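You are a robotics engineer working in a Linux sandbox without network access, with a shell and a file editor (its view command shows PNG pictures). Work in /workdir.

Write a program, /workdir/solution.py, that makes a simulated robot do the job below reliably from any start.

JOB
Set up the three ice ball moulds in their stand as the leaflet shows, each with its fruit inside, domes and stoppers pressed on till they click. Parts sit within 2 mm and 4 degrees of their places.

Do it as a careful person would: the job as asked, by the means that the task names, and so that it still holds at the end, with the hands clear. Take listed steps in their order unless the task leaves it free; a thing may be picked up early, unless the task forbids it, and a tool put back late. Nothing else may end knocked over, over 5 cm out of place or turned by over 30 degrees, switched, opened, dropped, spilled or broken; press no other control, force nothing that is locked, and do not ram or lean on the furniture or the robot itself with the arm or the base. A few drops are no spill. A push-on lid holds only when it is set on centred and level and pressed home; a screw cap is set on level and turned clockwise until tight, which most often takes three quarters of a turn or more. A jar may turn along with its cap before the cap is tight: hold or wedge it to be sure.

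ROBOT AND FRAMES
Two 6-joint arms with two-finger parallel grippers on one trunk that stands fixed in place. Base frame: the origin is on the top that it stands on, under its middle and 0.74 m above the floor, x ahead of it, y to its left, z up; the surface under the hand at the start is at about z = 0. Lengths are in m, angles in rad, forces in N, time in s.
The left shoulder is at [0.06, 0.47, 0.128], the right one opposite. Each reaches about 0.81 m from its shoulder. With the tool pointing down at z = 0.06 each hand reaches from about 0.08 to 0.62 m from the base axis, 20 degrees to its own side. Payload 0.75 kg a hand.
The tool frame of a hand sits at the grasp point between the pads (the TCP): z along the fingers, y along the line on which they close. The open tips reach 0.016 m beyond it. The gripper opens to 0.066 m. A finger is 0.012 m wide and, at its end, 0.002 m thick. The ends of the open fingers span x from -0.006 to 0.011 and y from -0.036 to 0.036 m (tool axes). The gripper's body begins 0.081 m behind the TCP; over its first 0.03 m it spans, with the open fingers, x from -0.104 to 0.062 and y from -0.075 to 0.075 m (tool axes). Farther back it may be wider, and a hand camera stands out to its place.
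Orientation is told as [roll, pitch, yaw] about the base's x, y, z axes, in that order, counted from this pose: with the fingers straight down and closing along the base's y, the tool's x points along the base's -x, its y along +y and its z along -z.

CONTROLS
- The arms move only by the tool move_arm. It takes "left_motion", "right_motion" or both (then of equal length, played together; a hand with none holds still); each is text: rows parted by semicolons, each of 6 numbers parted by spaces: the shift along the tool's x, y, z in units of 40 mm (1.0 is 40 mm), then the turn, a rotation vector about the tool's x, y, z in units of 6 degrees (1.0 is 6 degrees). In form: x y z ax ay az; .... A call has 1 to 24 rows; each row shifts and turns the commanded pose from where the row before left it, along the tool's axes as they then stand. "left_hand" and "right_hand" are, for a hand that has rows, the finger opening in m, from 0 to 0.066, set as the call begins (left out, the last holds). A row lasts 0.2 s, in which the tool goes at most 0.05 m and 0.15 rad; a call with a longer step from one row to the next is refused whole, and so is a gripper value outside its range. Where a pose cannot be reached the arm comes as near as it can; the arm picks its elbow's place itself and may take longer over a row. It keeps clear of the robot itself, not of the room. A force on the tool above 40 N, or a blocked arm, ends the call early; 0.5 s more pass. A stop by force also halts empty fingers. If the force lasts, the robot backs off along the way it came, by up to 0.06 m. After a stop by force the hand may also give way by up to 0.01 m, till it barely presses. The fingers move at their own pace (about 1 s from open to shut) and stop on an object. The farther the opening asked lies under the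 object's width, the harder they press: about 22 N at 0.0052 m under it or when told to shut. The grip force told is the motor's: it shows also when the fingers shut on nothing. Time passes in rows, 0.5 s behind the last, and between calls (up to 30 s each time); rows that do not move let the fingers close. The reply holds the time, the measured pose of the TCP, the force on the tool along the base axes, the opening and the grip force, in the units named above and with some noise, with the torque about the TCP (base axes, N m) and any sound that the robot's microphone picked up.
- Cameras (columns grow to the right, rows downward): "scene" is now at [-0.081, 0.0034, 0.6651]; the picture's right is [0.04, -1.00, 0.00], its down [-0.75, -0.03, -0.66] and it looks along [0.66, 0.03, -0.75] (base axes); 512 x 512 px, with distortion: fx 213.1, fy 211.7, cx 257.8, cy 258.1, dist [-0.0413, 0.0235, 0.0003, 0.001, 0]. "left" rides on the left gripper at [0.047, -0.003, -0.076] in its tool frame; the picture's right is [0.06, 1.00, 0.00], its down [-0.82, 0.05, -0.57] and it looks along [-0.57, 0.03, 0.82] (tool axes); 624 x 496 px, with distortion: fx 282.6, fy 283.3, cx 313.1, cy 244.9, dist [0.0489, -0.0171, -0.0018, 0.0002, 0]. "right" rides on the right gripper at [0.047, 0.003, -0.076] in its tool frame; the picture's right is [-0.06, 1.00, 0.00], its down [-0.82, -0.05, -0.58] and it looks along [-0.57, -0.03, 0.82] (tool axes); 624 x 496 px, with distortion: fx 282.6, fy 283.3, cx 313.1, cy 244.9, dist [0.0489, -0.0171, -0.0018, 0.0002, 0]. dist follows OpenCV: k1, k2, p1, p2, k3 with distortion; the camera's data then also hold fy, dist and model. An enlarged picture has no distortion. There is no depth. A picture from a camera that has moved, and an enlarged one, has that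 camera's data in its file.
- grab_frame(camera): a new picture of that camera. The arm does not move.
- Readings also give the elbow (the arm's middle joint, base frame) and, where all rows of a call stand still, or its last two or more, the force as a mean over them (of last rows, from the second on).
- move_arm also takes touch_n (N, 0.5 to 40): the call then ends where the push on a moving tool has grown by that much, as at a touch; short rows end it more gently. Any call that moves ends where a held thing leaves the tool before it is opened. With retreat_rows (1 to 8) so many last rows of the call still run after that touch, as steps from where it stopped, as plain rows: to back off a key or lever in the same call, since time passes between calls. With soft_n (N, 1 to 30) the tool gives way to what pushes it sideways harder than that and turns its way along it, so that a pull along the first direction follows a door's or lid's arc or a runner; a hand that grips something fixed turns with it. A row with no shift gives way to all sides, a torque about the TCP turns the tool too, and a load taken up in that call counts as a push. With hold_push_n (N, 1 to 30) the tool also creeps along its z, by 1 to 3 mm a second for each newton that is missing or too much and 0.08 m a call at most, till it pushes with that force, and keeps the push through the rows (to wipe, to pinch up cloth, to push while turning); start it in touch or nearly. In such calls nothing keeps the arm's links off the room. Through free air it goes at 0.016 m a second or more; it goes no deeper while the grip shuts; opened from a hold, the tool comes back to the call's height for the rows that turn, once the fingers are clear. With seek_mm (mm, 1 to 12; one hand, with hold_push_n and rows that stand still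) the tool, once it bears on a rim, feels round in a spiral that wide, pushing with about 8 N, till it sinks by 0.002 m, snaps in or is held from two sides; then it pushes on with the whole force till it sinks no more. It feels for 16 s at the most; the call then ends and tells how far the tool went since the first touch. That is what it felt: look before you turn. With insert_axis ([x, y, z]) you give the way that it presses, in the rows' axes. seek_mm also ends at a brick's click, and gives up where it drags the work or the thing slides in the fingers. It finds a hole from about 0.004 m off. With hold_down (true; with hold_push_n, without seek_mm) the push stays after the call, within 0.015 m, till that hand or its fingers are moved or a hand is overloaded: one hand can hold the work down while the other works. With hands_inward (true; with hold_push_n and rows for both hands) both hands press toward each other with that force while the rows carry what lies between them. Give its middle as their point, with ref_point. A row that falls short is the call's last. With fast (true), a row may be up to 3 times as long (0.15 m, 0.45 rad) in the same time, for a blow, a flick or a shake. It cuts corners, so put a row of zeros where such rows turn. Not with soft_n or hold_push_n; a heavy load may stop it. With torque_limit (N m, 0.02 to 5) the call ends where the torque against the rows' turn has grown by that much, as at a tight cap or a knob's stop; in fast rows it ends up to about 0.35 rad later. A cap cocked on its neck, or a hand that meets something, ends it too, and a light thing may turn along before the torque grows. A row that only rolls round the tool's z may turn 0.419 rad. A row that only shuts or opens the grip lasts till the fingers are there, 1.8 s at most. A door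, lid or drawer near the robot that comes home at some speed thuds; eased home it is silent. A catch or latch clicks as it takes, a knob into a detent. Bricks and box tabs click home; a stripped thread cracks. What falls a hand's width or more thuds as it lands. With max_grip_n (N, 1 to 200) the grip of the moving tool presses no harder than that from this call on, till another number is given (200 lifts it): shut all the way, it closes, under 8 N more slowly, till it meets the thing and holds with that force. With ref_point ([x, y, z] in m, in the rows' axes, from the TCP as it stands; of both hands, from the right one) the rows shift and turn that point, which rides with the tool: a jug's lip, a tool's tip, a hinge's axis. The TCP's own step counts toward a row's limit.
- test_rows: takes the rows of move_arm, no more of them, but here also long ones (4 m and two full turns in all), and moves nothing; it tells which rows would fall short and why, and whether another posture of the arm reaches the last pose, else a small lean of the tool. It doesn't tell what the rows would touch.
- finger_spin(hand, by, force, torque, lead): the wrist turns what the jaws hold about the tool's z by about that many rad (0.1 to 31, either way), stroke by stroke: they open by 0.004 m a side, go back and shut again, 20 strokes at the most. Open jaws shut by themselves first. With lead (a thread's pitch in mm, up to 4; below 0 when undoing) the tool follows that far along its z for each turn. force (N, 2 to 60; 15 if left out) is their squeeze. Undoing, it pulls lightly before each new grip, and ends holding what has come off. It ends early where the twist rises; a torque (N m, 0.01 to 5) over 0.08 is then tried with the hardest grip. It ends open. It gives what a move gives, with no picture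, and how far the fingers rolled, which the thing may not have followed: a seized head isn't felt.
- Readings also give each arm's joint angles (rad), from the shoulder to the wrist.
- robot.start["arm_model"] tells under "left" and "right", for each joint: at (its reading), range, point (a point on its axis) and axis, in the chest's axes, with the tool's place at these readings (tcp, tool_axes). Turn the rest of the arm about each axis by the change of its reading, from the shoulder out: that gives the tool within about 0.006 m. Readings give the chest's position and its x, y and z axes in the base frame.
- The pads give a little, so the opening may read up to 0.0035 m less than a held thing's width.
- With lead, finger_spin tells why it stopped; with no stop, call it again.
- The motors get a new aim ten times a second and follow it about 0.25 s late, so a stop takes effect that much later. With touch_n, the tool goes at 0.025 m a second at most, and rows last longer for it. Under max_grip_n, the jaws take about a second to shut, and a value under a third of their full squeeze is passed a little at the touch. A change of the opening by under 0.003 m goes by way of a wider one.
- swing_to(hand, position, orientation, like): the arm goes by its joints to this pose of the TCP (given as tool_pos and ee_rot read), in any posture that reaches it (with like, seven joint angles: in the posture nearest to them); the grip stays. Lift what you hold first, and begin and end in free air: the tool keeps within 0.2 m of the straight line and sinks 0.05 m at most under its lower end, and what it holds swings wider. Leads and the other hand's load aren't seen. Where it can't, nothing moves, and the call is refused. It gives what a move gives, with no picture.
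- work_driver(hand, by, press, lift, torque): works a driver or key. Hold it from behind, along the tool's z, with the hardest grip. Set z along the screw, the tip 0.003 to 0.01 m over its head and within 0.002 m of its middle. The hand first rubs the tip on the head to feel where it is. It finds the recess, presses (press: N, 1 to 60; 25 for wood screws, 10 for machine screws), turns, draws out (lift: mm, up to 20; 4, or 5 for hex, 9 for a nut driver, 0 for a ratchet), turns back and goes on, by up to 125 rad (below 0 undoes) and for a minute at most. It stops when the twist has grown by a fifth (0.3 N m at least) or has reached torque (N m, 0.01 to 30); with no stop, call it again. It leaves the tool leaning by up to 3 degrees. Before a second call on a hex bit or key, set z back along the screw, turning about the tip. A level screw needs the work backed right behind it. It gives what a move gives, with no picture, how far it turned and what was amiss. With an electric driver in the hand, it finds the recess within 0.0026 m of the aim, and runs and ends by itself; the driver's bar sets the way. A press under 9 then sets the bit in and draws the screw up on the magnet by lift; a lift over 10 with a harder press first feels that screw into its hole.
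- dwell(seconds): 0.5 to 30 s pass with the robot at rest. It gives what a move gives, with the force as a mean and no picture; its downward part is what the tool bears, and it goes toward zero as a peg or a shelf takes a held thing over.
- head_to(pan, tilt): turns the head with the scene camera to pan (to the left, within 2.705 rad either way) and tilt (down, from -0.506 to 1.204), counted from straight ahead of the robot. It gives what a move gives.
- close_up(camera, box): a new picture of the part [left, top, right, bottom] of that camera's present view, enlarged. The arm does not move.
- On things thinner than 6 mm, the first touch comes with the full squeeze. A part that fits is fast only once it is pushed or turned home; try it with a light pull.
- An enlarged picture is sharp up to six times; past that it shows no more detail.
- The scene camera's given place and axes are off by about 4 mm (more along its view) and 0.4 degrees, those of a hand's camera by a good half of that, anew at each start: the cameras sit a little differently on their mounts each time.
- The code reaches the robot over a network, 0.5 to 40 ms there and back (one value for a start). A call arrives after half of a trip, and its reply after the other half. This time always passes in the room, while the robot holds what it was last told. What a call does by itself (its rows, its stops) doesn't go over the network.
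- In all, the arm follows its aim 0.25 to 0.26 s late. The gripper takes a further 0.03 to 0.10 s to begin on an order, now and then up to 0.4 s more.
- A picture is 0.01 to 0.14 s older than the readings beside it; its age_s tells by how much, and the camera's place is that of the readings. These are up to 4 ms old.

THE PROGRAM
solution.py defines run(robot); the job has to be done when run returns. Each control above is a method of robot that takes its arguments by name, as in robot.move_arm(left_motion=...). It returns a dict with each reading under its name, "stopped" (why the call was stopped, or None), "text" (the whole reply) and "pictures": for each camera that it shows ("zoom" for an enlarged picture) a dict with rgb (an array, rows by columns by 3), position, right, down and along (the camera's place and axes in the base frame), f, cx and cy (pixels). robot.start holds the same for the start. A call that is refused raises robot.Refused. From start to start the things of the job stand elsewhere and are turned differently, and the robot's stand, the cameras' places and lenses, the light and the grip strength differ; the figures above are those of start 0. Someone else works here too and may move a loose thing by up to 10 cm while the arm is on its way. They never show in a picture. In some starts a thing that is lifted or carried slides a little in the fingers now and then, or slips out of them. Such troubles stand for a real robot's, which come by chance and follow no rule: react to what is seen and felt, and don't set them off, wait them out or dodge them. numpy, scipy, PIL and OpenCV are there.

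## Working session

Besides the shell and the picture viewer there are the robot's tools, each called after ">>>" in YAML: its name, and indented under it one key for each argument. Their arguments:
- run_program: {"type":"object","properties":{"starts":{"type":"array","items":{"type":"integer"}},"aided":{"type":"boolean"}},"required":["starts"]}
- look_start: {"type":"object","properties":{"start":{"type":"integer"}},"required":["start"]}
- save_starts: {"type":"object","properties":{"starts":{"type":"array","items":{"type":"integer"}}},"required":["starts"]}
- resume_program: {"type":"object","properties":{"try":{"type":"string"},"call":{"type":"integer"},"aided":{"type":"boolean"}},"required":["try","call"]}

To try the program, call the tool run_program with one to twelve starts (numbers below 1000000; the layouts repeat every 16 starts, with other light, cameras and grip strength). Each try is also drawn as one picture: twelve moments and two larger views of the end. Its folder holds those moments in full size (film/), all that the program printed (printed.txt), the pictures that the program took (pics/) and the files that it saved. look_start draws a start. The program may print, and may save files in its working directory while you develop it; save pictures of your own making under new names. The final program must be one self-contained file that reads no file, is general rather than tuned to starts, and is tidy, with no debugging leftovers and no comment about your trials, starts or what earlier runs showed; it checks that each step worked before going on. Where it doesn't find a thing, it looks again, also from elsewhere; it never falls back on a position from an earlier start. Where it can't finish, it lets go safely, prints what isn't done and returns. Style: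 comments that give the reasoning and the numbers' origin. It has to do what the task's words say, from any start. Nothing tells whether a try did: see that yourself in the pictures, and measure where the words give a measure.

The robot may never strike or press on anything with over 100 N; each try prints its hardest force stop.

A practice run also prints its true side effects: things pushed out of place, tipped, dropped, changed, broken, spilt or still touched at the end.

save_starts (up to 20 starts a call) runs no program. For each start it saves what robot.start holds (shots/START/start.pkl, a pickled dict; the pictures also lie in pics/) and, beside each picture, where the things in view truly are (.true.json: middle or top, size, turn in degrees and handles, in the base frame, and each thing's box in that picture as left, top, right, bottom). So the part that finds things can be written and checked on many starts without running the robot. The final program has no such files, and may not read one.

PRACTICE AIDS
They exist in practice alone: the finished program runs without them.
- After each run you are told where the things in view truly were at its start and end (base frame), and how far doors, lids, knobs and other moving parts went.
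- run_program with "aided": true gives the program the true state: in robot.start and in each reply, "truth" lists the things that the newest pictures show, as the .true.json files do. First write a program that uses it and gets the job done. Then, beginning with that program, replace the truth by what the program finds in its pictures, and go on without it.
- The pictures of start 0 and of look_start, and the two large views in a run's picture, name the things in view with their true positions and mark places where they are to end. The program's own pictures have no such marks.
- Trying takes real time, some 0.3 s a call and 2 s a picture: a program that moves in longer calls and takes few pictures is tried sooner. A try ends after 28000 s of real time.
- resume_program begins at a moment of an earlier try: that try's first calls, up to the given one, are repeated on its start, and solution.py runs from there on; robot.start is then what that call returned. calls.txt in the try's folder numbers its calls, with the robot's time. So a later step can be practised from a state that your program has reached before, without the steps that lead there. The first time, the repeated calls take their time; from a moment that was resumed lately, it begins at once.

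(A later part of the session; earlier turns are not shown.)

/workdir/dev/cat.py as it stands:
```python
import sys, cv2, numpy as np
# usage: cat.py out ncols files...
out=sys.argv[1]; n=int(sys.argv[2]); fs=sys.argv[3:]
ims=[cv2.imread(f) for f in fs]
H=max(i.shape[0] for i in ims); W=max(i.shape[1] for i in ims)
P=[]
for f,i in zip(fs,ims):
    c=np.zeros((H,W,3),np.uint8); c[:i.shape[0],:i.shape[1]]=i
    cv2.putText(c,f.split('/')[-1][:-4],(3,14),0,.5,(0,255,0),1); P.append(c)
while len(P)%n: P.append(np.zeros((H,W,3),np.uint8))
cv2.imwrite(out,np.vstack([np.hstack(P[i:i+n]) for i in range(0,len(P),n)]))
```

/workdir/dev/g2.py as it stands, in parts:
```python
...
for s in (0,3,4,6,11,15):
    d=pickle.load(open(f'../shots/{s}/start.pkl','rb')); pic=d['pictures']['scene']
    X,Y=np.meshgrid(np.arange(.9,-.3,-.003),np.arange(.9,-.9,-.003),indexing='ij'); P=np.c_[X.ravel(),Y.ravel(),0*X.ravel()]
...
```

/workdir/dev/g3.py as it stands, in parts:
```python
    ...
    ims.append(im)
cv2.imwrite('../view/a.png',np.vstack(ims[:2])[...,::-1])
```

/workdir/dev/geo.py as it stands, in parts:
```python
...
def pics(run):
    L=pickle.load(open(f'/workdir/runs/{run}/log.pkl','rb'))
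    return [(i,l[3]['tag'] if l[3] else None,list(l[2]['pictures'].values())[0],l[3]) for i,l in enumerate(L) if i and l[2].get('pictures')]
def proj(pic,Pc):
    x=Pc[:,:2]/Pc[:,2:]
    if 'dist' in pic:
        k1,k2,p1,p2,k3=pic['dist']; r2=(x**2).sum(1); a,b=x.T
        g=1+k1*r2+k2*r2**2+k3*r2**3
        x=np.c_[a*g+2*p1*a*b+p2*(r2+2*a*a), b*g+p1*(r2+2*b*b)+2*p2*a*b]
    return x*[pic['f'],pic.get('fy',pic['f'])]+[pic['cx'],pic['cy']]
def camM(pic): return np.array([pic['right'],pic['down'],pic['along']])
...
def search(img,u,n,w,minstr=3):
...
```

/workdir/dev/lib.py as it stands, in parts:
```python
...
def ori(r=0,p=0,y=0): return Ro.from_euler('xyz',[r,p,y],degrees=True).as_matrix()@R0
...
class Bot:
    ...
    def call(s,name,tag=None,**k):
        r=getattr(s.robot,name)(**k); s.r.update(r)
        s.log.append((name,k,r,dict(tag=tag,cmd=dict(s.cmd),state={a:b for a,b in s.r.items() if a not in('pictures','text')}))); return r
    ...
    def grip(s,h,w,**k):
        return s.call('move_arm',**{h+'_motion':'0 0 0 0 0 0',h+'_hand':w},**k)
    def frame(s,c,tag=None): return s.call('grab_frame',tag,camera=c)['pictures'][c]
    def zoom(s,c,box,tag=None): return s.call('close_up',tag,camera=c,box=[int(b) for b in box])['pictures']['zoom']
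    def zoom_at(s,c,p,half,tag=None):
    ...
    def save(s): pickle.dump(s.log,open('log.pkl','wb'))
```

View /workdir/view/a.png

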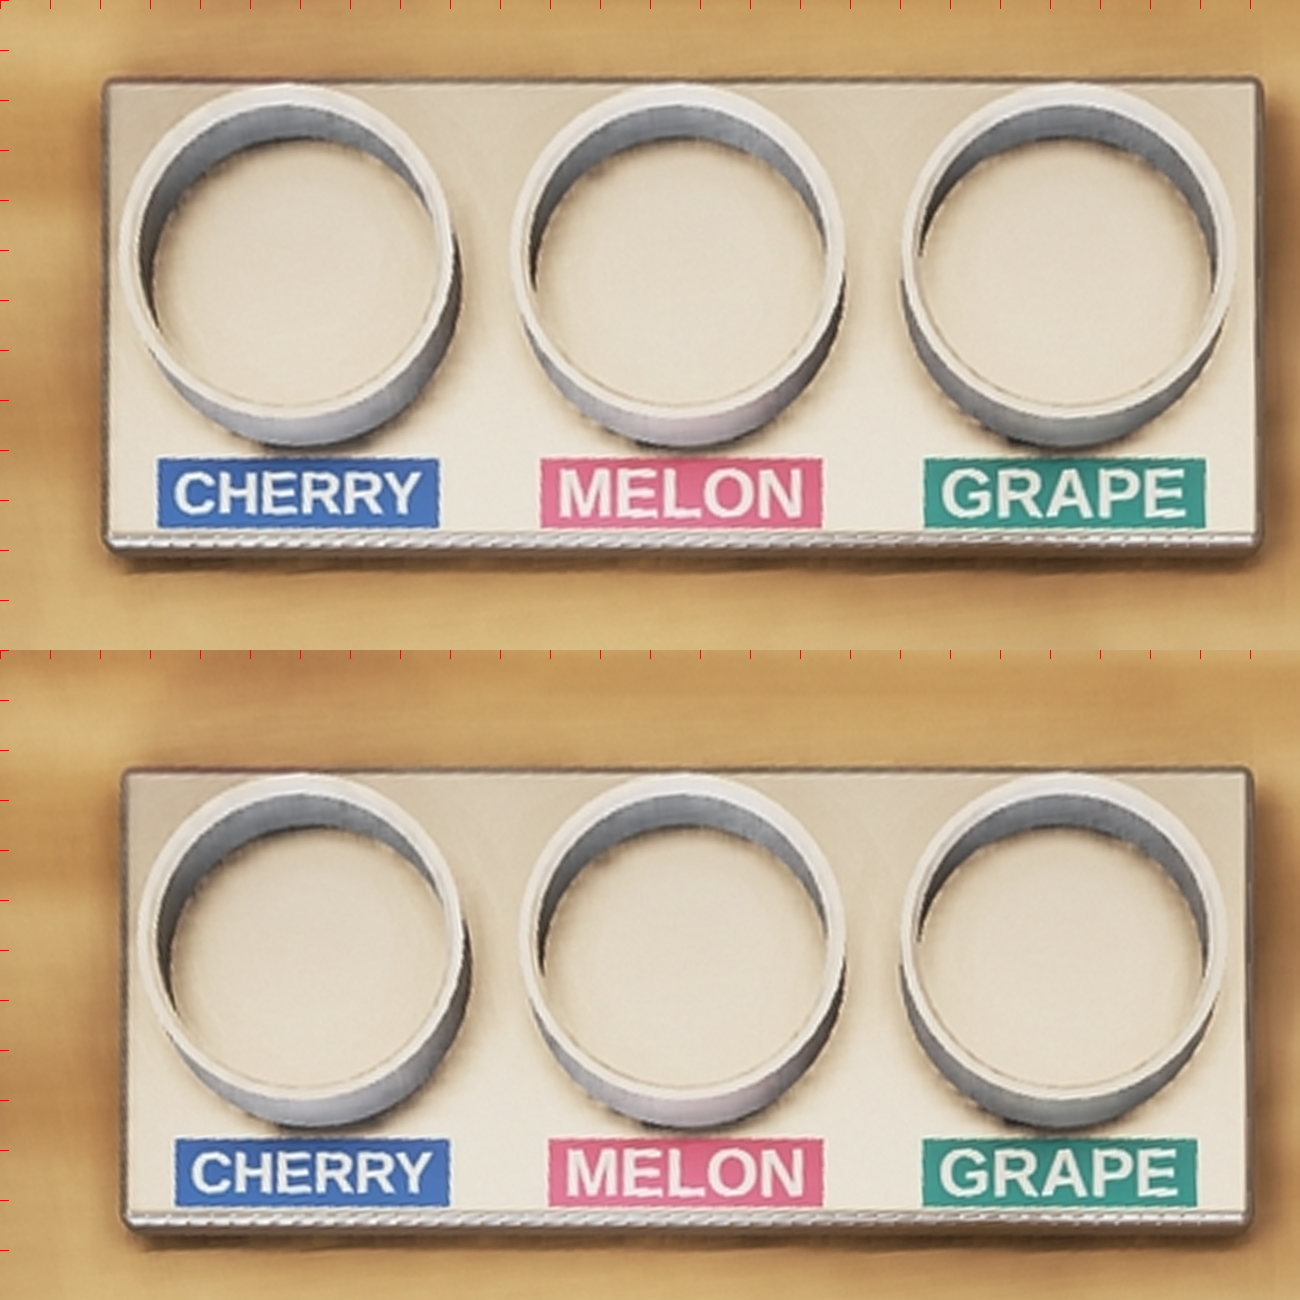

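```bash
cd /workdir/dev; cat > g4.py <<'E'
from geo import *
import sys
from scipy.sparse import lil_matrix
R0=np.diag([-1.,1,-1])
names='zp cx pitch ro ri lx0 lx1 lh'.split()
def model(a):
    zp,cx,pitch,ro,ri,lx0,lx1,lh=a; P=[];T=[];N=[];K=[]
    ph=np.arange(48)*2*np.pi/48; c,s=np.cos(ph),np.sin(ph); o=0*c
    for k in(1,0,-1):
        y=k*pitch
        for kind,r,z in((0,ro,24),(1,ri,23)):
            P.append(np.c_[cx+r*c,y+r*s,z+o]);T.append(np.c_[-s,c,o]);N.append(np.c_[c,s,o]*(1 if kind==0 else -1));K+=[kind]*48
        t=np.linspace(-.93,.93,16);o2=0*t
        for x in(lx0,lx1): P.append(np.c_[x+o2,y+t*lh,zp+o2]);T.append(np.c_[o2,o2+1,o2]);N.append(np.c_[o2,o2,o2]);K+=[2]*16
        t=np.linspace(.15,.85,6);o2=0*t
        for sg in(1,-1): P.append(np.c_[lx0+t*(lx1-lx0),y+sg*lh+o2,zp+o2]);T.append(np.c_[o2+1,o2,o2]);N.append(np.c_[o2,o2,o2]);K+=[2]*6
    return np.vstack(P),np.vstack(T),np.vstack(N),np.array(K)
def fingers(im):
    return cv2.dilate((cv2.morphologyEx((im.max(2)<85).astype(np.uint8),cv2.MORPH_OPEN,np.ones((7,7)))),np.ones((9,9)))
def labels(im):
    h=cv2.cvtColor(im,cv2.COLOR_RGB2HSV_FULL); H=h[...,0]*360./256; S=h[...,1]; V=h[...,2]
    return [((abs((H-c+180)%360-180)<22)&(S>60)&(V>90)).astype(np.uint8) for c in(220,340,172)]
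def meas(pic,R,t,a,w):
    P,T,N,K=model(a); cam=-R.T@t; Pc=P@R.T+t
    u=proj(pic,Pc); d=proj(pic,(P+.1*T)@R.T+t)-u; n=np.c_[-d[:,1],d[:,0]]; n/=np.linalg.norm(n,axis=1)[:,None]
    v=cam-P; v/=np.linalg.norm(v,axis=1)[:,None]
    H,W=pic['rgb'].shape[:2]
    ok=(Pc[:,2]>20)&(np.abs(Pc[:,:2]).max(1)<1.2*Pc[:,2])&(u[:,0]>4)&(u[:,0]<W-5)&(u[:,1]>4)&(u[:,1]<H-5)&((K==2)|((N*v).sum(1)>.12))
    Q=P+v*((24-P[:,2])/v[:,2])[:,None]
    for k in(1,0,-1): ok&=(K!=2)|(np.hypot(Q[:,0]-a[1],Q[:,1]-k*a[2])>a[3]+1)
    ok[ok]&=pic['fm'][u[ok,1].astype(int),u[ok,0].astype(int)]==0
    I=np.nonzero(ok)[0]; off,g=search(pic['f32'],u[I],n[I],w,10)
    return I[g],(u[I]+n[I]*off[:,None])[g],n[I][g]
def upd(R,t,y): return R@Ro.from_rotvec(y[:3]).as_matrix(),t+y[3:]
def fit(pic,R,t,a,ws):
    P=model(a)[0]
    for w in ws:
        I,q,n=meas(pic,R,t,a,w)
        if len(I)<40: return R,t,9,0
        def res(y):
            R1,t1=upd(R,t,y); return np.r_[((proj(pic,P[I]@R1.T+t1)-q)*n).sum(1),y[:3]*20,y[3:]*.1]
        s=least_squares(res,np.zeros(6),loss='cauchy',f_scale=w/4,x_scale=[.01]*3+[1]*3); R,t=upd(R,t,s.x)
    return R,t,np.median(abs(s.fun)),(abs(s.fun)<.6).sum()
def init(pic,S,a):
    M=camM(pic); R=M; t=M@(S-pic['position']*1000); ms=labels(pic['rgb']); P,T,N,K=model(a); best=None
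    dts=[cv2.distanceTransform(1-cv2.morphologyEx(cv2.morphologyEx(m,cv2.MORPH_CLOSE,np.ones((9,9))),cv2.MORPH_GRADIENT,np.ones((2,2))),cv2.DIST_L2,3) for m in ms]
    PL=P[K==2].reshape(3,-1,3); H,W=dts[0].shape; C=[]
    for dx in range(-16,17,2):
      for dy in range(-16,17,2):
        for dz in(-8,-4,0,4,8):
            t1=t+M@[dx,dy,dz]; c=0
            for k in range(3):
                u=np.round(proj(pic,PL[k]@R.T+t1)).astype(int); ok=(u[:,0]>=0)&(u[:,0]<W)&(u[:,1]>=0)&(u[:,1]<H)
                c+=np.maximum(0,8-dts[k][u[ok,1],u[ok,0]]).sum()
            C.append((c,t1))
    return R,max(C,key=lambda x:x[0])[1]
if __name__=='__main__':
    a=np.array([10,5,76,32.5,29.5,-44,-30,28.]); V=[]
    for run,S in(('005_start5',[280,50,0]),('005_start6',[180,50,0])):
        for i,tag,pic,x in pics(run):
            if tag=='table': continue
            pic['fm']=fingers(pic['rgb']); pic['f32']=pic['rgb'].astype(np.float32)
            R,t=init(pic,np.array(S),a); R,t,e,n=fit(pic,R,t,a,(6,5,4,3,2,2)); V.append([run,i,tag,pic,x,np.array(S),R,t,e,n])
    for it in range(4):
        G=[v for v in V if v[9]>110 and v[8]<.6][::2]; D=[meas(v[3],v[6],v[7],a,2) for v in G]
        def res(x):
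            P=model(x[:8])[0]; out=[[(x[2]-76)*100]]
            for j,(v,(I,q,n)) in enumerate(zip(G,D)):
                R,t=upd(v[6],v[7],x[8+6*j:][:6]); out.append(((proj(v[3],P[I]@R.T+t)-q)*n).sum(1))
            return np.r_[np.concatenate(out),(x[5]+x[6]+74)*100]
        s=least_squares(res,np.r_[a,np.zeros(6*len(G))],loss='cauchy',f_scale=.4,x_scale='jac',max_nfev=12); a=s.x[:8]; print(dict(zip(names,a.round(2))),len(G),np.median(abs(s.fun)))
        for v in V: v[6],v[7],v[8],v[9]=fit(v[3],v[6],v[7],a,(3,2,2))
    out=[]
    for run,i,tag,pic,x,S,R,t,e,n in V:
        C=-R.T@t+S; dR=Ro.from_matrix(R.T@camM(pic)).as_rotvec(degrees=True)
        print(run[-1],i,tag,round(e,2),n,(C-pic['position']*1000).round(1),dR.round(2))
        out.append(dict(run=run,i=i,tag=tag,e=e,n=n,C=C/1000,M=R,pic={k:v for k,v in pic.items() if k not in('rgb','f32','fm')},x=x))
    pickle.dump(out,open('cal1.pkl','wb'))
E
time python3 g4.py 2>&1 | sed 's/np.float64//g'
```

```text
{'zp': (10.42), 'cx': (5.0), 'pitch': (76.0), 'ro': (32.45), 'ri': (28.89), 'lx0': (-43.92), 'lx1': (-30.08), 'lh': (27.89)} 28 0.15171724492561836
{'zp': (10.34), 'cx': (4.98), 'pitch': (76.0), 'ro': (32.46), 'ri': (28.86), 'lx0': (-43.92), 'lx1': (-30.08), 'lh': (27.89)} 30 0.14998936869997503
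{'zp': (10.38), 'cx': (4.96), 'pitch': (76.0), 'ro': (32.45), 'ri': (28.87), 'lx0': (-43.9), 'lx1': (-30.1), 'lh': (27.89)} 31 0.15882865432722815
{'zp': (10.39), 'cx': (4.95), 'pitch': (76.0), 'ro': (32.44), 'ri': (28.87), 'lx0': (-43.91), 'lx1': (-30.09), 'lh': (27.9)} 32 0.12203386974897922
5 3 stand 0.25 221 [-7.1  4.1 -7.5] [-0.02 -0.65  0.07]
5 8 rep 0.42 145 [ 9.  -5.9  5.5] [ 1.27  2.62 -2.29]
5 11 rep 0.43 148 [ 4.7 -4.   5.2] [ 1.4   2.72 -1.96]
5 14 rep 0.41 150 [ 4.8 -5.   6.5] [ 1.38  2.72 -2.  ]
5 17 rep 0.12 235 [-4.  -3.6  5.3] [ 1.04  2.   -2.35]
5 20 rep 0.39 155 [ 5.8 -7.7  4.6] [ 1.32  2.7  -2.23]
5 23 rep 0.39 161 [ 4.4 -4.9  3.5] [ 1.35  2.64 -2.02]
5 25 var 0.08 253 [ 1.8 -4.7  2.1] [ 1.46  2.51 -3.14]
5 27 var 0.45 103 [ 7.1 -8.8  0.9] [ 2.43  2.89 -0.89]
5 29 var 0.29 162 [ 5.6 -2.4 -6.2] [ 2.46  2.77 -2.52]
5 31 var 0.1 247 [ 0.4 -3.   3.3] [ 1.3   1.52 -1.93]
5 33 var 0.13 171 [-1.1 -3.3  3.7] [ 1.1   2.37 -3.08]
5 35 var 0.51 92 [-10.7   2.8   7.5] [-2.25 -1.02 -2.35]
5 37 var 0.39 137 [-0.1 -8.7  0.3] [ 2.34  1.36 -1.97]
5 39 var 0.12 217 [-0.5 -3.6  2.1] [ 1.79  2.96 -3.59]
5 41 var 0.1 231 [ 1.  -4.   5.1] [ 0.85  2.25 -2.91]
5 43 var 0.67 81 [ 4.4 -4.8  7.5] [-0.94  0.65 -0.91]
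5 45 var 0.65 108 [ 0.5  4.6 -4.2] [-0.38  1.17 -4.41]
5 47 var 0.4 154 [10.2 -7.   4. ] [ 1.18  3.59 -1.1 ]
5 49 var 0.38 149 [ 9.  -6.8  5.5] [ 1.29  3.24 -1.12]
5 51 var 0.33 159 [ 5.9 -6.3 -2.7] [ 2.39  3.31 -2.37]
5 56 rep 0.07 210 [10.4  2.5 -1. ] [ 1.58 -0.02  1.28]
5 59 rep 0.48 136 [12.   5.5 -0.8] [1.23 0.88 0.34]
5 62 rep 0.52 127 [11.2  3.6  0.7] [1.19 0.78 0.22]
5 65 rep 0.07 219 [ 4.   1.7 -0.3] [ 1.53 -0.11  0.79]
5 68 rep 0.07 217 [ 6.4 -0.7  0.2] [ 1.56 -0.12  0.84]
5 71 rep 0.54 116 [10.9  4.1 -2.8] [1.02 0.73 0.27]
5 73 var 0.1 112 [ 3.3  1.2 -7. ] [2.93 0.15 1.47]
5 75 var 0.13 131 [ 5.   1.9 -2.8] [1.25 1.15 0.2 ]
5 77 var 0.05 118 [ 3.8 -0.1  0.7] [ 1.   -0.39  1.6 ]
5 79 var 0.11 184 [ 4.2  2.5 -1.3] [ 1.83 -0.16  0.53]
5 81 var 0.45 137 [ 8.3  3.1 -1.5] [0.19 0.78 0.75]
5 83 var 0.07 206 [8.3 3.5 0.4] [ 1.54 -0.89  0.91]
5 85 var 0.06 178 [6.8 0.4 1. ] [ 0.66 -0.83  1.77]
5 87 var 0.06 249 [10.7  3.7  0.8] [ 0.94 -0.88  1.42]
5 89 var 0.09 232 [ 7.8  3.2 -2.6] [ 1.67 -0.47  1.01]
5 91 var 0.07 173 [8.5 5.9 0.6] [ 1.3  -0.58  1.19]
5 93 var 0.1 156 [ 3.  -1.9  0.9] [2.07 0.15 0.87]
5 95 var 0.27 151 [-1.6 -1.1  3. ] [1.47 0.47 0.74]
5 97 var 0.05 231 [8.  4.4 3.1] [ 1.06 -1.21  1.33]
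5 99 var 0.06 213 [ 7.7  4.1 -0.2] [ 1.47 -1.05  1.52]
6 3 stand 0.05 252 [-3.4  5.3 -3.7] [ 0.1  -0.18  0.03]
6 8 rep 0.49 118 [-12.1   0.9  -1.8] [ 0.28 -3.15 -0.64]
6 11 rep 0.46 137 [-1.2  1.6 -0.4] [ 0.16 -0.14 -0.98]
6 14 rep 0.44 137 [-0.8  0.7 -0.5] [ 0.21 -0.05 -0.98]
6 17 rep 0.09 223 [-3.7  2.6 -0.9] [-0.13 -0.69 -1.67]
6 20 rep 0.4 146 [-0.3  0.8 -1. ] [ 0.23  0.04 -0.99]
6 23 rep 0.06 227 [-3.4  2.4 -1.4] [-0.06 -0.69 -1.7 ]
6 25 var 0.05 238 [-5.5  0.8 -2.7] [ 0.96 -0.7  -1.36]
6 27 var 0.06 136 [-3.7  0.7 -0.6] [-0.01 -0.75 -1.86]
6 29 var 0.06 175 [-3.8 -1.7 -1.4] [ 0.34  0.44 -1.21]
6 31 var 0.05 263 [-4.9  1.7 -2.1] [ 0.73 -0.98 -1.43]
6 33 var 0.07 103 [-3.8 -1.6 -0.2] [-0.19  0.25 -1.53]
6 35 var 0.07 139 [-4.7 -0.8 -1.8] [ 0.86 -0.05 -1.3 ]
6 37 var 0.27 78 [-4.6 -3.  -3.4] [ 0.68 -0.73 -1.36]
6 39 var 0.05 157 [-4.9 -0.5 -1. ] [ 0.59  0.03 -1.39]
6 41 var 0.37 141 [-0.8 -0.7 -1.1] [ 0.23  0.38 -0.9 ]
6 43 var 0.13 199 [-5.2  0.6 -1.5] [ 0.9  -0.09 -1.17]
6 45 var 0.09 219 [-5.1  0.8 -2.6] [ 1.07 -0.44 -1.1 ]
6 47 var 0.33 164 [-1.6 -0.  -1. ] [ 0.19 -0.19 -1.17]
6 49 var 0.3 166 [-1.4  0.7 -0.8] [ 0.09 -0.07 -1.16]
6 51 var 0.06 167 [-3.7 -1.6 -0.8] [ 0.14  0.01 -1.57]
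6 56 rep 0.57 106 [ 5.  -0.9 -5.2] [ 5.82 -2.01 -2.16]
6 59 rep 0.92 70 [20.6 21.3  1.1] [-1.93  3.36 -0.91]
6 62 rep 0.08 233 [ 0.4  3.9 -3. ] [ 4.17 -3.22 -2.89]
6 65 rep 0.55 112 [25.9  4.5 -4.1] [ 3.84  4.89 -2.56]
6 68 rep 0.57 108 [ 5.1 -1.3 -5.1] [ 5.49 -2.13 -1.8 ]
6 71 rep 0.58 92 [24.3  5.1  0.1] [ 3.12  4.93 -0.95]
6 73 var 0.27 86 [-30.3  36.9  -9.5] [ -4.84 -10.72  -0.7 ]
6 75 var 0.53 54 [ 22.   20.2 -18.1] [-2.77  5.02 -2.27]
6 77 var 0.06 118 [-0.4  2.3  4.1] [ 3.61 -3.68 -1.63]
6 79 var 0.59 84 [-34.    3.1  -1.2] [  2.72 -10.08  -1.84]
6 81 var 0.48 115 [-11.7   9.1  -5.1] [ 1.7  -8.87 -0.91]
6 83 var 0.66 92 [7.3 6.  0. ] [ 2.21 -1.57 -0.76]
6 85 var 0.51 78 [ 9.  13.6  2. ] [ 0.18 -1.48 -1.25]
6 87 var 0.56 126 [11.8 -4.5  1.6] [ 4.06 -1.23 -0.15]
6 89 var 0.6 113 [ 6.1 -4.7 -2.3] [ 6.26 -1.98 -1.75]
6 91 var 0.53 62 [ 9.7 11.6  8.2] [-0.02 -0.76 -1.59]
6 93 var 0.61 68 [ 5.5 27.2 -9. ] [-1.75 -0.4  -1.05]
6 95 var 0.61 56 [ 17.8  20.9 -23.8] [-2.62  3.82  0.12]
6 97 var 0.07 244 [-0.8  0.  -5.7] [ 3.73 -3.81 -0.75]
6 99 var 0.09 231 [ -3.5   3.7 -10.1] [ 5.62 -2.81 -0.75]
real	0m53.124s
user	1m2.178s
sys	0m0.846s
```

>>> save_starts:
  starts: [16,17,18,19,20,21,22,23,24,25,26,27,28,29,30,31,32,33,34,35]

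```text
shots/16: start.pkl, pics/000_scene.true.json, pics/000_right.true.json, pics/000_left.true.json
shots/17: start.pkl, pics/000_scene.true.json, pics/000_right.true.json, pics/000_left.true.json
shots/18: start.pkl, pics/000_scene.true.json, pics/000_right.true.json, pics/000_left.true.json
shots/19: start.pkl, pics/000_scene.true.json, pics/000_right.true.json, pics/000_left.true.json
shots/20: start.pkl, pics/000_scene.true.json, pics/000_right.true.json, pics/000_left.true.json
shots/21: start.pkl, pics/000_scene.true.json, pics/000_right.true.json, pics/000_left.true.json
shots/22: start.pkl, pics/000_scene.true.json, pics/000_right.true.json, pics/000_left.true.json
shots/23: start.pkl, pics/000_scene.true.json, pics/000_right.true.json, pics/000_left.true.json
shots/24: start.pkl, pics/000_scene.true.json, pics/000_right.true.json, pics/000_left.true.json
shots/25: start.pkl, pics/000_scene.true.json, pics/000_right.true.json, pics/000_left.true.json
shots/26: start.pkl, pics/000_scene.true.json, pics/000_right.true.json, pics/000_left.true.json
shots/27: start.pkl, pics/000_scene.true.json, pics/000_right.true.json, pics/000_left.true.json
shots/28: start.pkl, pics/000_scene.true.json, pics/000_right.true.json, pics/000_left.true.json
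shots/29: start.pkl, pics/000_scene.true.json, pics/000_right.true.json, pics/000_left.true.json
shots/30: start.pkl, pics/000_scene.true.json, pics/000_right.true.json, pics/000_left.true.json
shots/31: start.pkl, pics/000_scene.true.json, pics/000_right.true.json, pics/000_left.true.json
shots/32: start.pkl, pics/000_scene.true.json, pics/000_right.true.json, pics/000_left.true.json
shots/33: start.pkl, pics/000_scene.true.json, pics/000_right.true.json, pics/000_left.true.json
shots/34: start.pkl, pics/000_scene.true.json, pics/000_right.true.json, pics/000_left.true.json
shots/35: start.pkl, pics/000_scene.true.json, pics/000_right.true.json, pics/000_left.true.json
```

>>> save_starts:
  starts: [36,37,38,39,40,41,42,43,44,45,46,47,48,49,50,51,52,53,54,55]

```text
shots/36: start.pkl, pics/000_scene.true.json, pics/000_right.true.json, pics/000_left.true.json
shots/37: start.pkl, pics/000_scene.true.json, pics/000_right.true.json, pics/000_left.true.json
shots/38: start.pkl, pics/000_scene.true.json, pics/000_right.true.json, pics/000_left.true.json
shots/39: start.pkl, pics/000_scene.true.json, pics/000_right.true.json, pics/000_left.true.json
shots/40: start.pkl, pics/000_scene.true.json, pics/000_right.true.json, pics/000_left.true.json
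shots/41: start.pkl, pics/000_scene.true.json, pics/000_right.true.json, pics/000_left.true.json
shots/42: start.pkl, pics/000_scene.true.json, pics/000_right.true.json, pics/000_left.true.json
shots/43: start.pkl, pics/000_scene.true.json, pics/000_right.true.json, pics/000_left.true.json
shots/44: start.pkl, pics/000_scene.true.json, pics/000_right.true.json, pics/000_left.true.json
shots/45: start.pkl, pics/000_scene.true.json, pics/000_right.true.json, pics/000_left.true.json
shots/46: start.pkl, pics/000_scene.true.json, pics/000_right.true.json, pics/000_left.true.json
shots/47: start.pkl, pics/000_scene.true.json, pics/000_right.true.json, pics/000_left.true.json
shots/48: start.pkl, pics/000_scene.true.json, pics/000_right.true.json, pics/000_left.true.json
shots/49: start.pkl, pics/000_scene.true.json, pics/000_right.true.json, pics/000_left.true.json
shots/50: start.pkl, pics/000_scene.true.json, pics/000_right.true.json, pics/000_left.true.json
shots/51: start.pkl, pics/000_scene.true.json, pics/000_right.true.json, pics/000_left.true.json
shots/52: start.pkl, pics/000_scene.true.json, pics/000_right.true.json, pics/000_left.true.json
shots/53: start.pkl, pics/000_scene.true.json, pics/000_right.true.json, pics/000_left.true.json
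shots/54: start.pkl, pics/000_scene.true.json, pics/000_right.true.json, pics/000_left.true.json
shots/55: start.pkl, pics/000_scene.true.json, pics/000_right.true.json, pics/000_left.true.json
```

```bash
cd /workdir/dev; cat > c1.py <<'E'
from geo import *
import json
rows=[]
for s in range(56):
    d=pickle.load(open(f'../shots/{s}/start.pkl','rb')); pic=d['pictures']['scene']; T=json.load(open(f'../shots/{s}/pics/000_scene.true.json'))['things']
    if s>=16:
        T0=json.load(open(f'../shots/{s%16}/pics/000_scene.true.json'))['things']
        a=sorted((t['name'],t['centre']) for t in T); b=sorted((t['name'],t['centre']) for t in T0)
        if a!=b: print(s,'differs',[(x,y) for x,y in zip(a,b) if x!=y][:2])
    X,Y=np.meshgrid(np.arange(.5,.05,-.0035),np.arange(.55,-.45,-.0035),indexing='ij'); P=np.c_[X.ravel(),Y.ravel(),0*X.ravel()+.01]
    u=proj(pic,(P-pic['position'])@camM(pic).T).reshape(*X.shape,2).astype(np.float32)
    im=cv2.remap(pic['rgb'],u[...,0],u[...,1],1); cv2.putText(im,str(s),(2,12),0,.5,(0,0,255),1); rows.append(im)
cv2.imwrite('../view/a.png',np.vstack([np.hstack(rows[i:i+7]) for i in range(0,56,7)])[...,::-1])
E
python3 c1.py | cut -c1-200 | head -20
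```

```text
16 differs [(('fruit board', [0.352, 0.331, 0.007]), ('fruit board', [0.353, 0.331, 0.007])), (('melon ball', [0.305, 0.237, 0.023]), ('melon ball', [0.306, 0.237, 0.023]))]
20 differs [(('mould dome', [0.21, -0.161, 0.029]), ('mould dome', [0.21, -0.162, 0.029]))]
22 differs [(('ice ball moulds leaflet', [0.504, 0.068, 0.133]), ('ice ball moulds leaflet', [0.504, 0.067, 0.133])), (('melon ball', [0.244, 0.4, 0.023]), ('melon ball', [0.245, 0.4, 0.023]))]
31 differs [(('mould cup', [0.318, 0.22, 0.029]), ('mould cup', [0.318, 0.221, 0.029])), (('mould dome', [0.405, -0.115, 0.032]), ('mould dome', [0.406, -0.115, 0.032]))]
36 differs [(('mould dome', [0.21, -0.161, 0.029]), ('mould dome', [0.21, -0.162, 0.029]))]
38 differs [(('ice ball moulds leaflet', [0.504, 0.068, 0.133]), ('ice ball moulds leaflet', [0.504, 0.067, 0.133])), (('melon ball', [0.244, 0.4, 0.023]), ('melon ball', [0.245, 0.4, 0.023]))]
39 differs [(('ice ball moulds leaflet', [0.583, 0.021, 0.133]), ('ice ball moulds leaflet', [0.583, 0.022, 0.133]))]
43 differs [(('mould cup', [0.143, 0.35, 0.018]), ('mould cup', [0.143, 0.349, 0.018]))]
45 differs [(('fruit board', [0.35, 0.33, 0.007]), ('fruit board', [0.35, 0.331, 0.007])), (('mould cup', [0.477, 0.323, 0.023]), ('mould cup', [0.476, 0.323, 0.023]))]
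46 differs [(('mould cup', [0.288, 0.4, 0.029]), ('mould cup', [0.288, 0.399, 0.029])), (('mould dome', [0.401, -0.125, 0.032]), ('mould dome', [0.401, -0.126, 0.032]))]
48 differs [(('fruit board', [0.352, 0.331, 0.007]), ('fruit board', [0.353, 0.331, 0.007])), (('melon ball', [0.305, 0.237, 0.023]), ('melon ball', [0.306, 0.237, 0.023]))]
52 differs [(('mould dome', [0.21, -0.161, 0.029]), ('mould dome', [0.21, -0.162, 0.029]))]
55 differs [(('ice ball moulds leaflet', [0.583, 0.021, 0.133]), ('ice ball moulds leaflet', [0.583, 0.022, 0.133]))]
```

View /workdir/view/a.png

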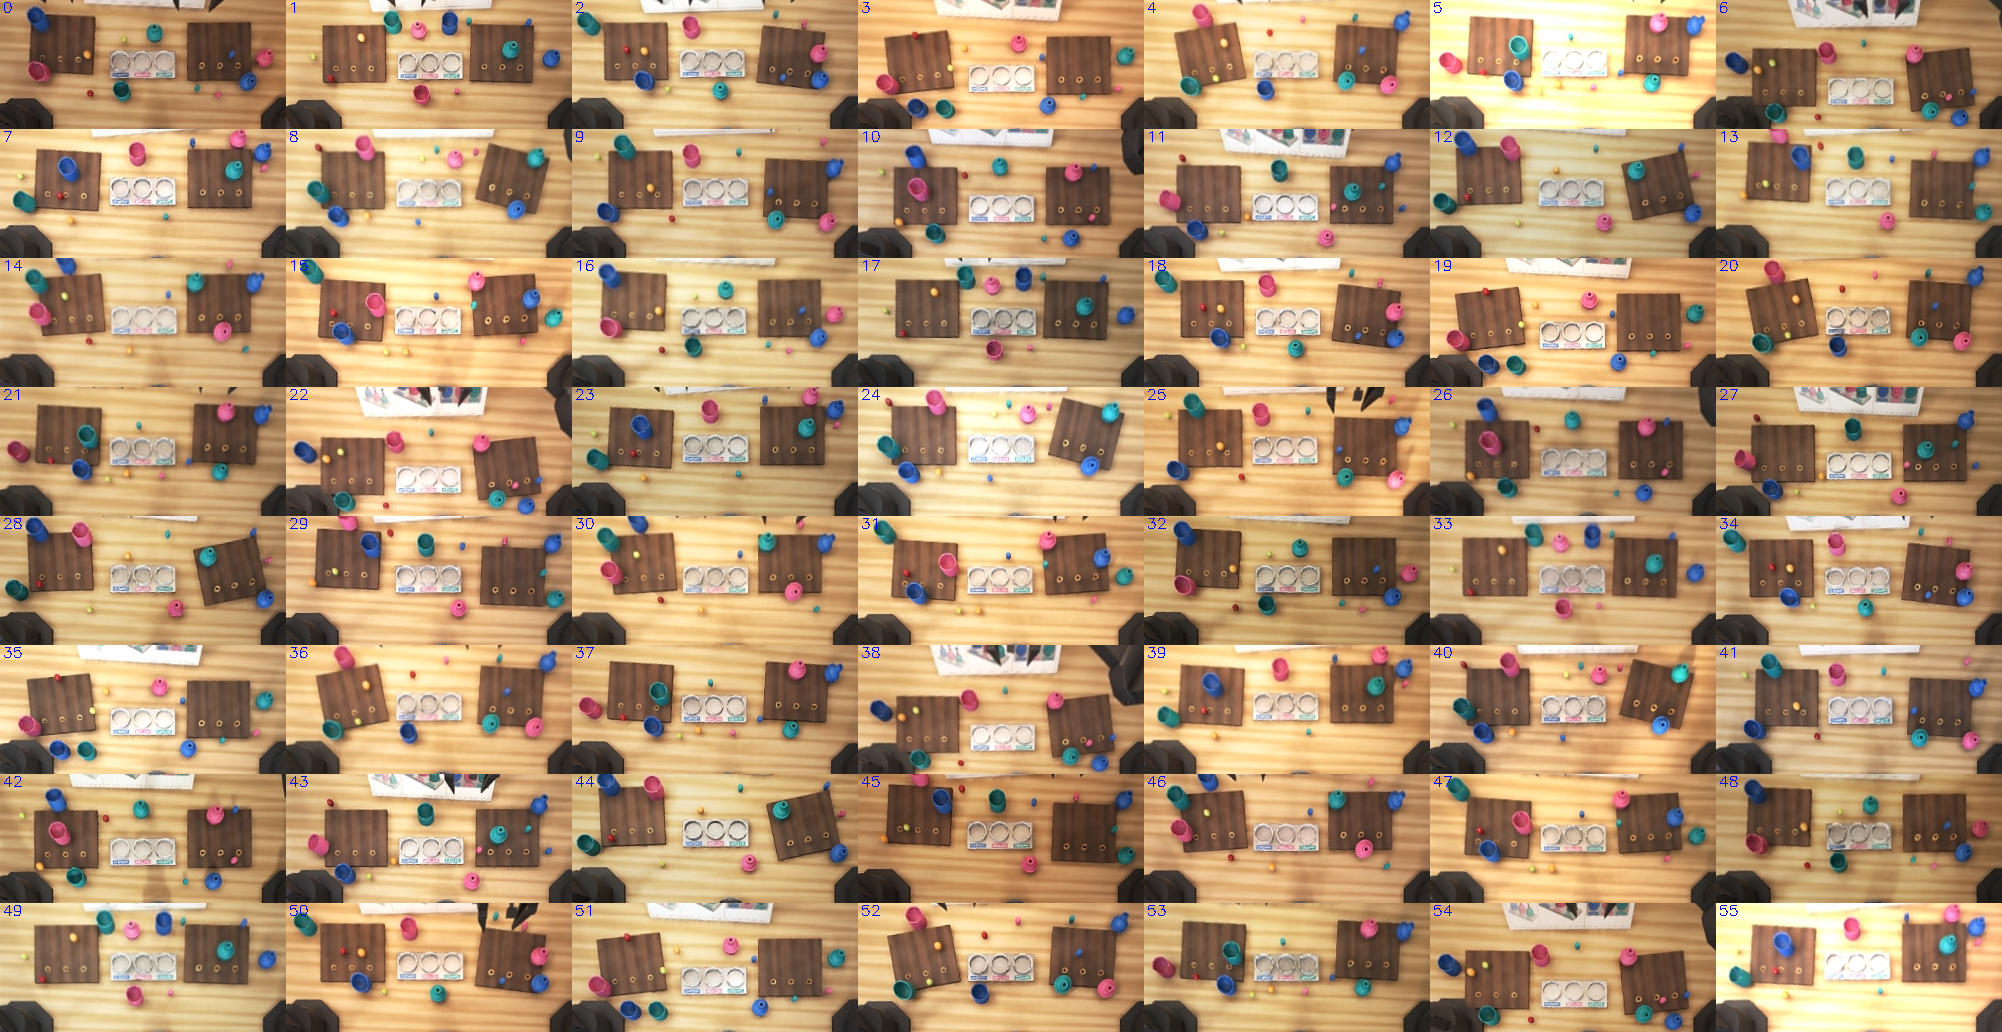

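```bash
cd /workdir; cat > solution.py <<'E'
import sys; sys.path.insert(0,'/workdir/dev')
from lib import *
def run(robot):
    b=Bot(robot)
    try: go(b)
    finally: b.save()
def short(r,h): return (r['time'],r[h+'_tool_pos'],r[h+'_ee_rot'],r[h+'_joint angles'],r['stopped'])
def go(b):
    b.go('left',[.3,.3,.2],R0); b.go('right',[.33,-.3,.2],R0)
    for w in(.066,.03,0.0):
        b.grip('left',w); b.grip('right',w); b.frame('left','fing'); b.frame('right','fing')
    b.grip('left',.066); b.grip('right',.066)
    r=b.call('test_rows',left_motion='0 0 1 0 0 0;-20 0 0 0 0 0'); print(r['text'], {k:v for k,v in r.items() if k not in('text','truth')})
    for p in([.3,.1,.15],[.3,.3,.15],[.3,.1,.15],[.3,.1,.1],[.3,.1,.15]):
        r=b.call('swing_to',hand='left',position=p,orientation=[0,0,0]); print('swing',p,short(r,'left'))
    print([x for x in r['text'].split('\n') if not x.startswith(('left_','right_'))])
    b.cmd['left']=(np.array([.3,.1,.15]),R0)
    p=np.array([.182,.12,.036])
    b.go('left',p+[0,0,.08],ori(0,0,-70)); b.go('left',p+[-.004,.004,.01],ori(0,0,-70)); b.frame('left'); r=b.grip('left',0,max_grip_n=15)
    b.go('left',p+[0,0,.15],ori(0,0,-70)); b.zoom('left',[162,50,462,290],'cuphand'); b.zoom('left',[262,120,366,203],'rim'); b.zoom('left',[262,220,366,303],'rim')
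    b.go('left',[.2,.04,.3],ori(0,-80,-90))
    b.zoom_at('scene',[.2,.02,.3],.05,'cupside'); b.zoom_at('scene',[.2,.1,.3],.15,'handside')
    b.go('right',[.2,-.15,.3],ori(0,-80,90)); b.frame('right'); b.zoom_at('scene',[.2,-.22,.3],.13,'handside')
    R=ori(0,-80,90)@Ro.from_rotvec([0,0,np.radians(-60)]).as_matrix()
    b.go('right',[.2,-.15,.3],R); b.zoom_at('scene',[.2,-.22,.3],.13,'handside')
    R=ori(0,-80,90)@Ro.from_rotvec([0,0,np.radians(40)]).as_matrix()
    b.go('right',[.2,-.15,.3],R); b.zoom_at('scene',[.2,-.22,.3],.13,'handside')
    R=ori(0,-80,90)@Ro.from_rotvec([0,0,np.radians(130)]).as_matrix()
    b.go('right',[.2,-.15,.3],R); b.zoom_at('scene',[.2,-.22,.3],.13,'handside')
E
```

```text
(no output)
```

>>> run_program:
  starts: [0]

```text
start 0: the program ran to its end; ended at 41 s after 42 calls; force stops 0; side effects: ice teal cup is still touched; picture: runs/008_start0/film.png
truly, at the start (base frame, m): mould cup middle [0.421, 0.399, 0.029], turned -146.0 degrees; cherry middle [0.178, 0.232, 0.011], turned -111.0 degrees; mould cup middle [0.245, 0.399, 0.026], turned -146.0 degrees; melon ball middle [0.306, 0.237, 0.023], turned 162.0 degrees; mould cup middle [0.182, 0.12, 0.018], turned 166.0 degrees; green grape middle [0.366, 0.114, 0.01], turned -134.0 degrees; mould dome middle [0.21, -0.314, 0.027], turned -20.0 degrees; mould stopper middle [0.304, -0.255, 0.023], turned 77.0 degrees; mould dome middle [0.299, -0.375, 0.021], turned -9.0 degrees; mould stopper middle [0.171, -0.212, 0.012], turned -44.0 degrees; mould dome middle [0.386, 0.007, 0.021], turned 32.0 degrees; mould stopper middle [0.193, -0.14, 0.012], turned 128.0 degrees; fruit board middle [0.353, 0.331, 0.007], turned -93.0 degrees; ice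 mould stand middle [0.28, 0.05, 0.012], turned -90.0 degrees; dome board middle [0.325, -0.218, 0.01], turned -90.0 degrees; ice ball moulds leaflet middle [0.584, 0.04, 0.133], turned -93.0 degrees
truly, at the end (base frame, m): mould cup middle [0.421, 0.399, 0.029], turned -146.0 degrees; cherry middle [0.178, 0.232, 0.011], turned -111.0 degrees; mould cup middle [0.245, 0.399, 0.026], turned -146.0 degrees; melon ball middle [0.306, 0.237, 0.023], turned 162.0 degrees; mould cup middle [0.205, 0.015, 0.305], turned 175.0 degrees; green grape middle [0.366, 0.114, 0.01], turned -134.0 degrees; mould dome middle [0.21, -0.314, 0.027], turned -20.0 degrees; mould stopper middle [0.304, -0.255, 0.023], turned 77.0 degrees; mould dome middle [0.299, -0.375, 0.021], turned -9.0 degrees; mould stopper middle [0.171, -0.212, 0.012], turned -44.0 degrees; mould dome middle [0.386, 0.007, 0.021], turned 32.0 degrees; mould stopper middle [0.193, -0.14, 0.012], turned 128.0 degrees; ice mould stand middle [0.28, 0.05, 0.012], turned -90.0 degrees; dome board middle [0.325, -0.218, 0.01], turned -90.0 degrees; ice ball moulds leaflet middle [0.584, 0.04, 0.133], turned -93.0 degrees; fruit board middle [0.353, 0.331, 0.007], turned -93.0 degrees
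left hand would fall short: row 2 (row 2: the arm is stretched; short by 0.508 m and 0.0 rad; no clear posture reaches the last pose from here) {'stopped': None, 'left hand would fall short': 'row 2 (row 2: the arm is stretched; short by 0.508 m and 0.0 rad; no clear posture reaches the last pose from here)', 'pictures': {}}
swing [0.3, 0.1, 0.15] (13.5, [0.2972, 0.1044, 0.1434], [0.018, 0.014, -0.002], [0.995, 0.298, 0.0, 1.454, 0.002, 1.412, 0.991], None)
swing [0.3, 0.3, 0.15] (15.0, [0.2994, 0.2994, 0.1444], [0.01, 0.017, 0.0], [0.618, -0.157, 0.0, 2.03, 0.002, 1.29, 0.618], None)
swing [0.3, 0.1, 0.15] (16.4, [0.2986, 0.1027, 0.1431], [0.011, 0.009, -0.002], [0.993, 0.3, 0.0, 1.45, 0.002, 1.405, 0.991], None)
swing [0.3, 0.1, 0.1] (17.3, [0.3001, 0.1008, 0.098], [0.005, 0.005, 0.0], [0.993, 0.342, 0.0, 1.545, 0.002, 1.264, 0.991], None)
swing [0.3, 0.1, 0.15] (18.2, [0.2989, 0.1024, 0.1319], [0.032, 0.021, 0.0], [0.993, 0.325, 0.0, 1.452, 0.002, 1.401, 0.993], None)
['time: 18.2', 'chest position: [-0.0001, 0.0, 0.128]', 'chest axes: [[1.0, 0.0, 0.0], [0.0, 1.0, 0.0], [0.0, 0.0, 1.0]]', 'head pan, tilt: [0.042, 0.848]']
```

```bash
cd /workdir; d=$(ls -d runs/*start0 | tail -1); echo $d; python3 dev/cat.py view/a.png 3 $(ls $d/pics/*.png | tail -n 11 | grep -v -e left -e right)
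```

```text
runs/008_start0
```

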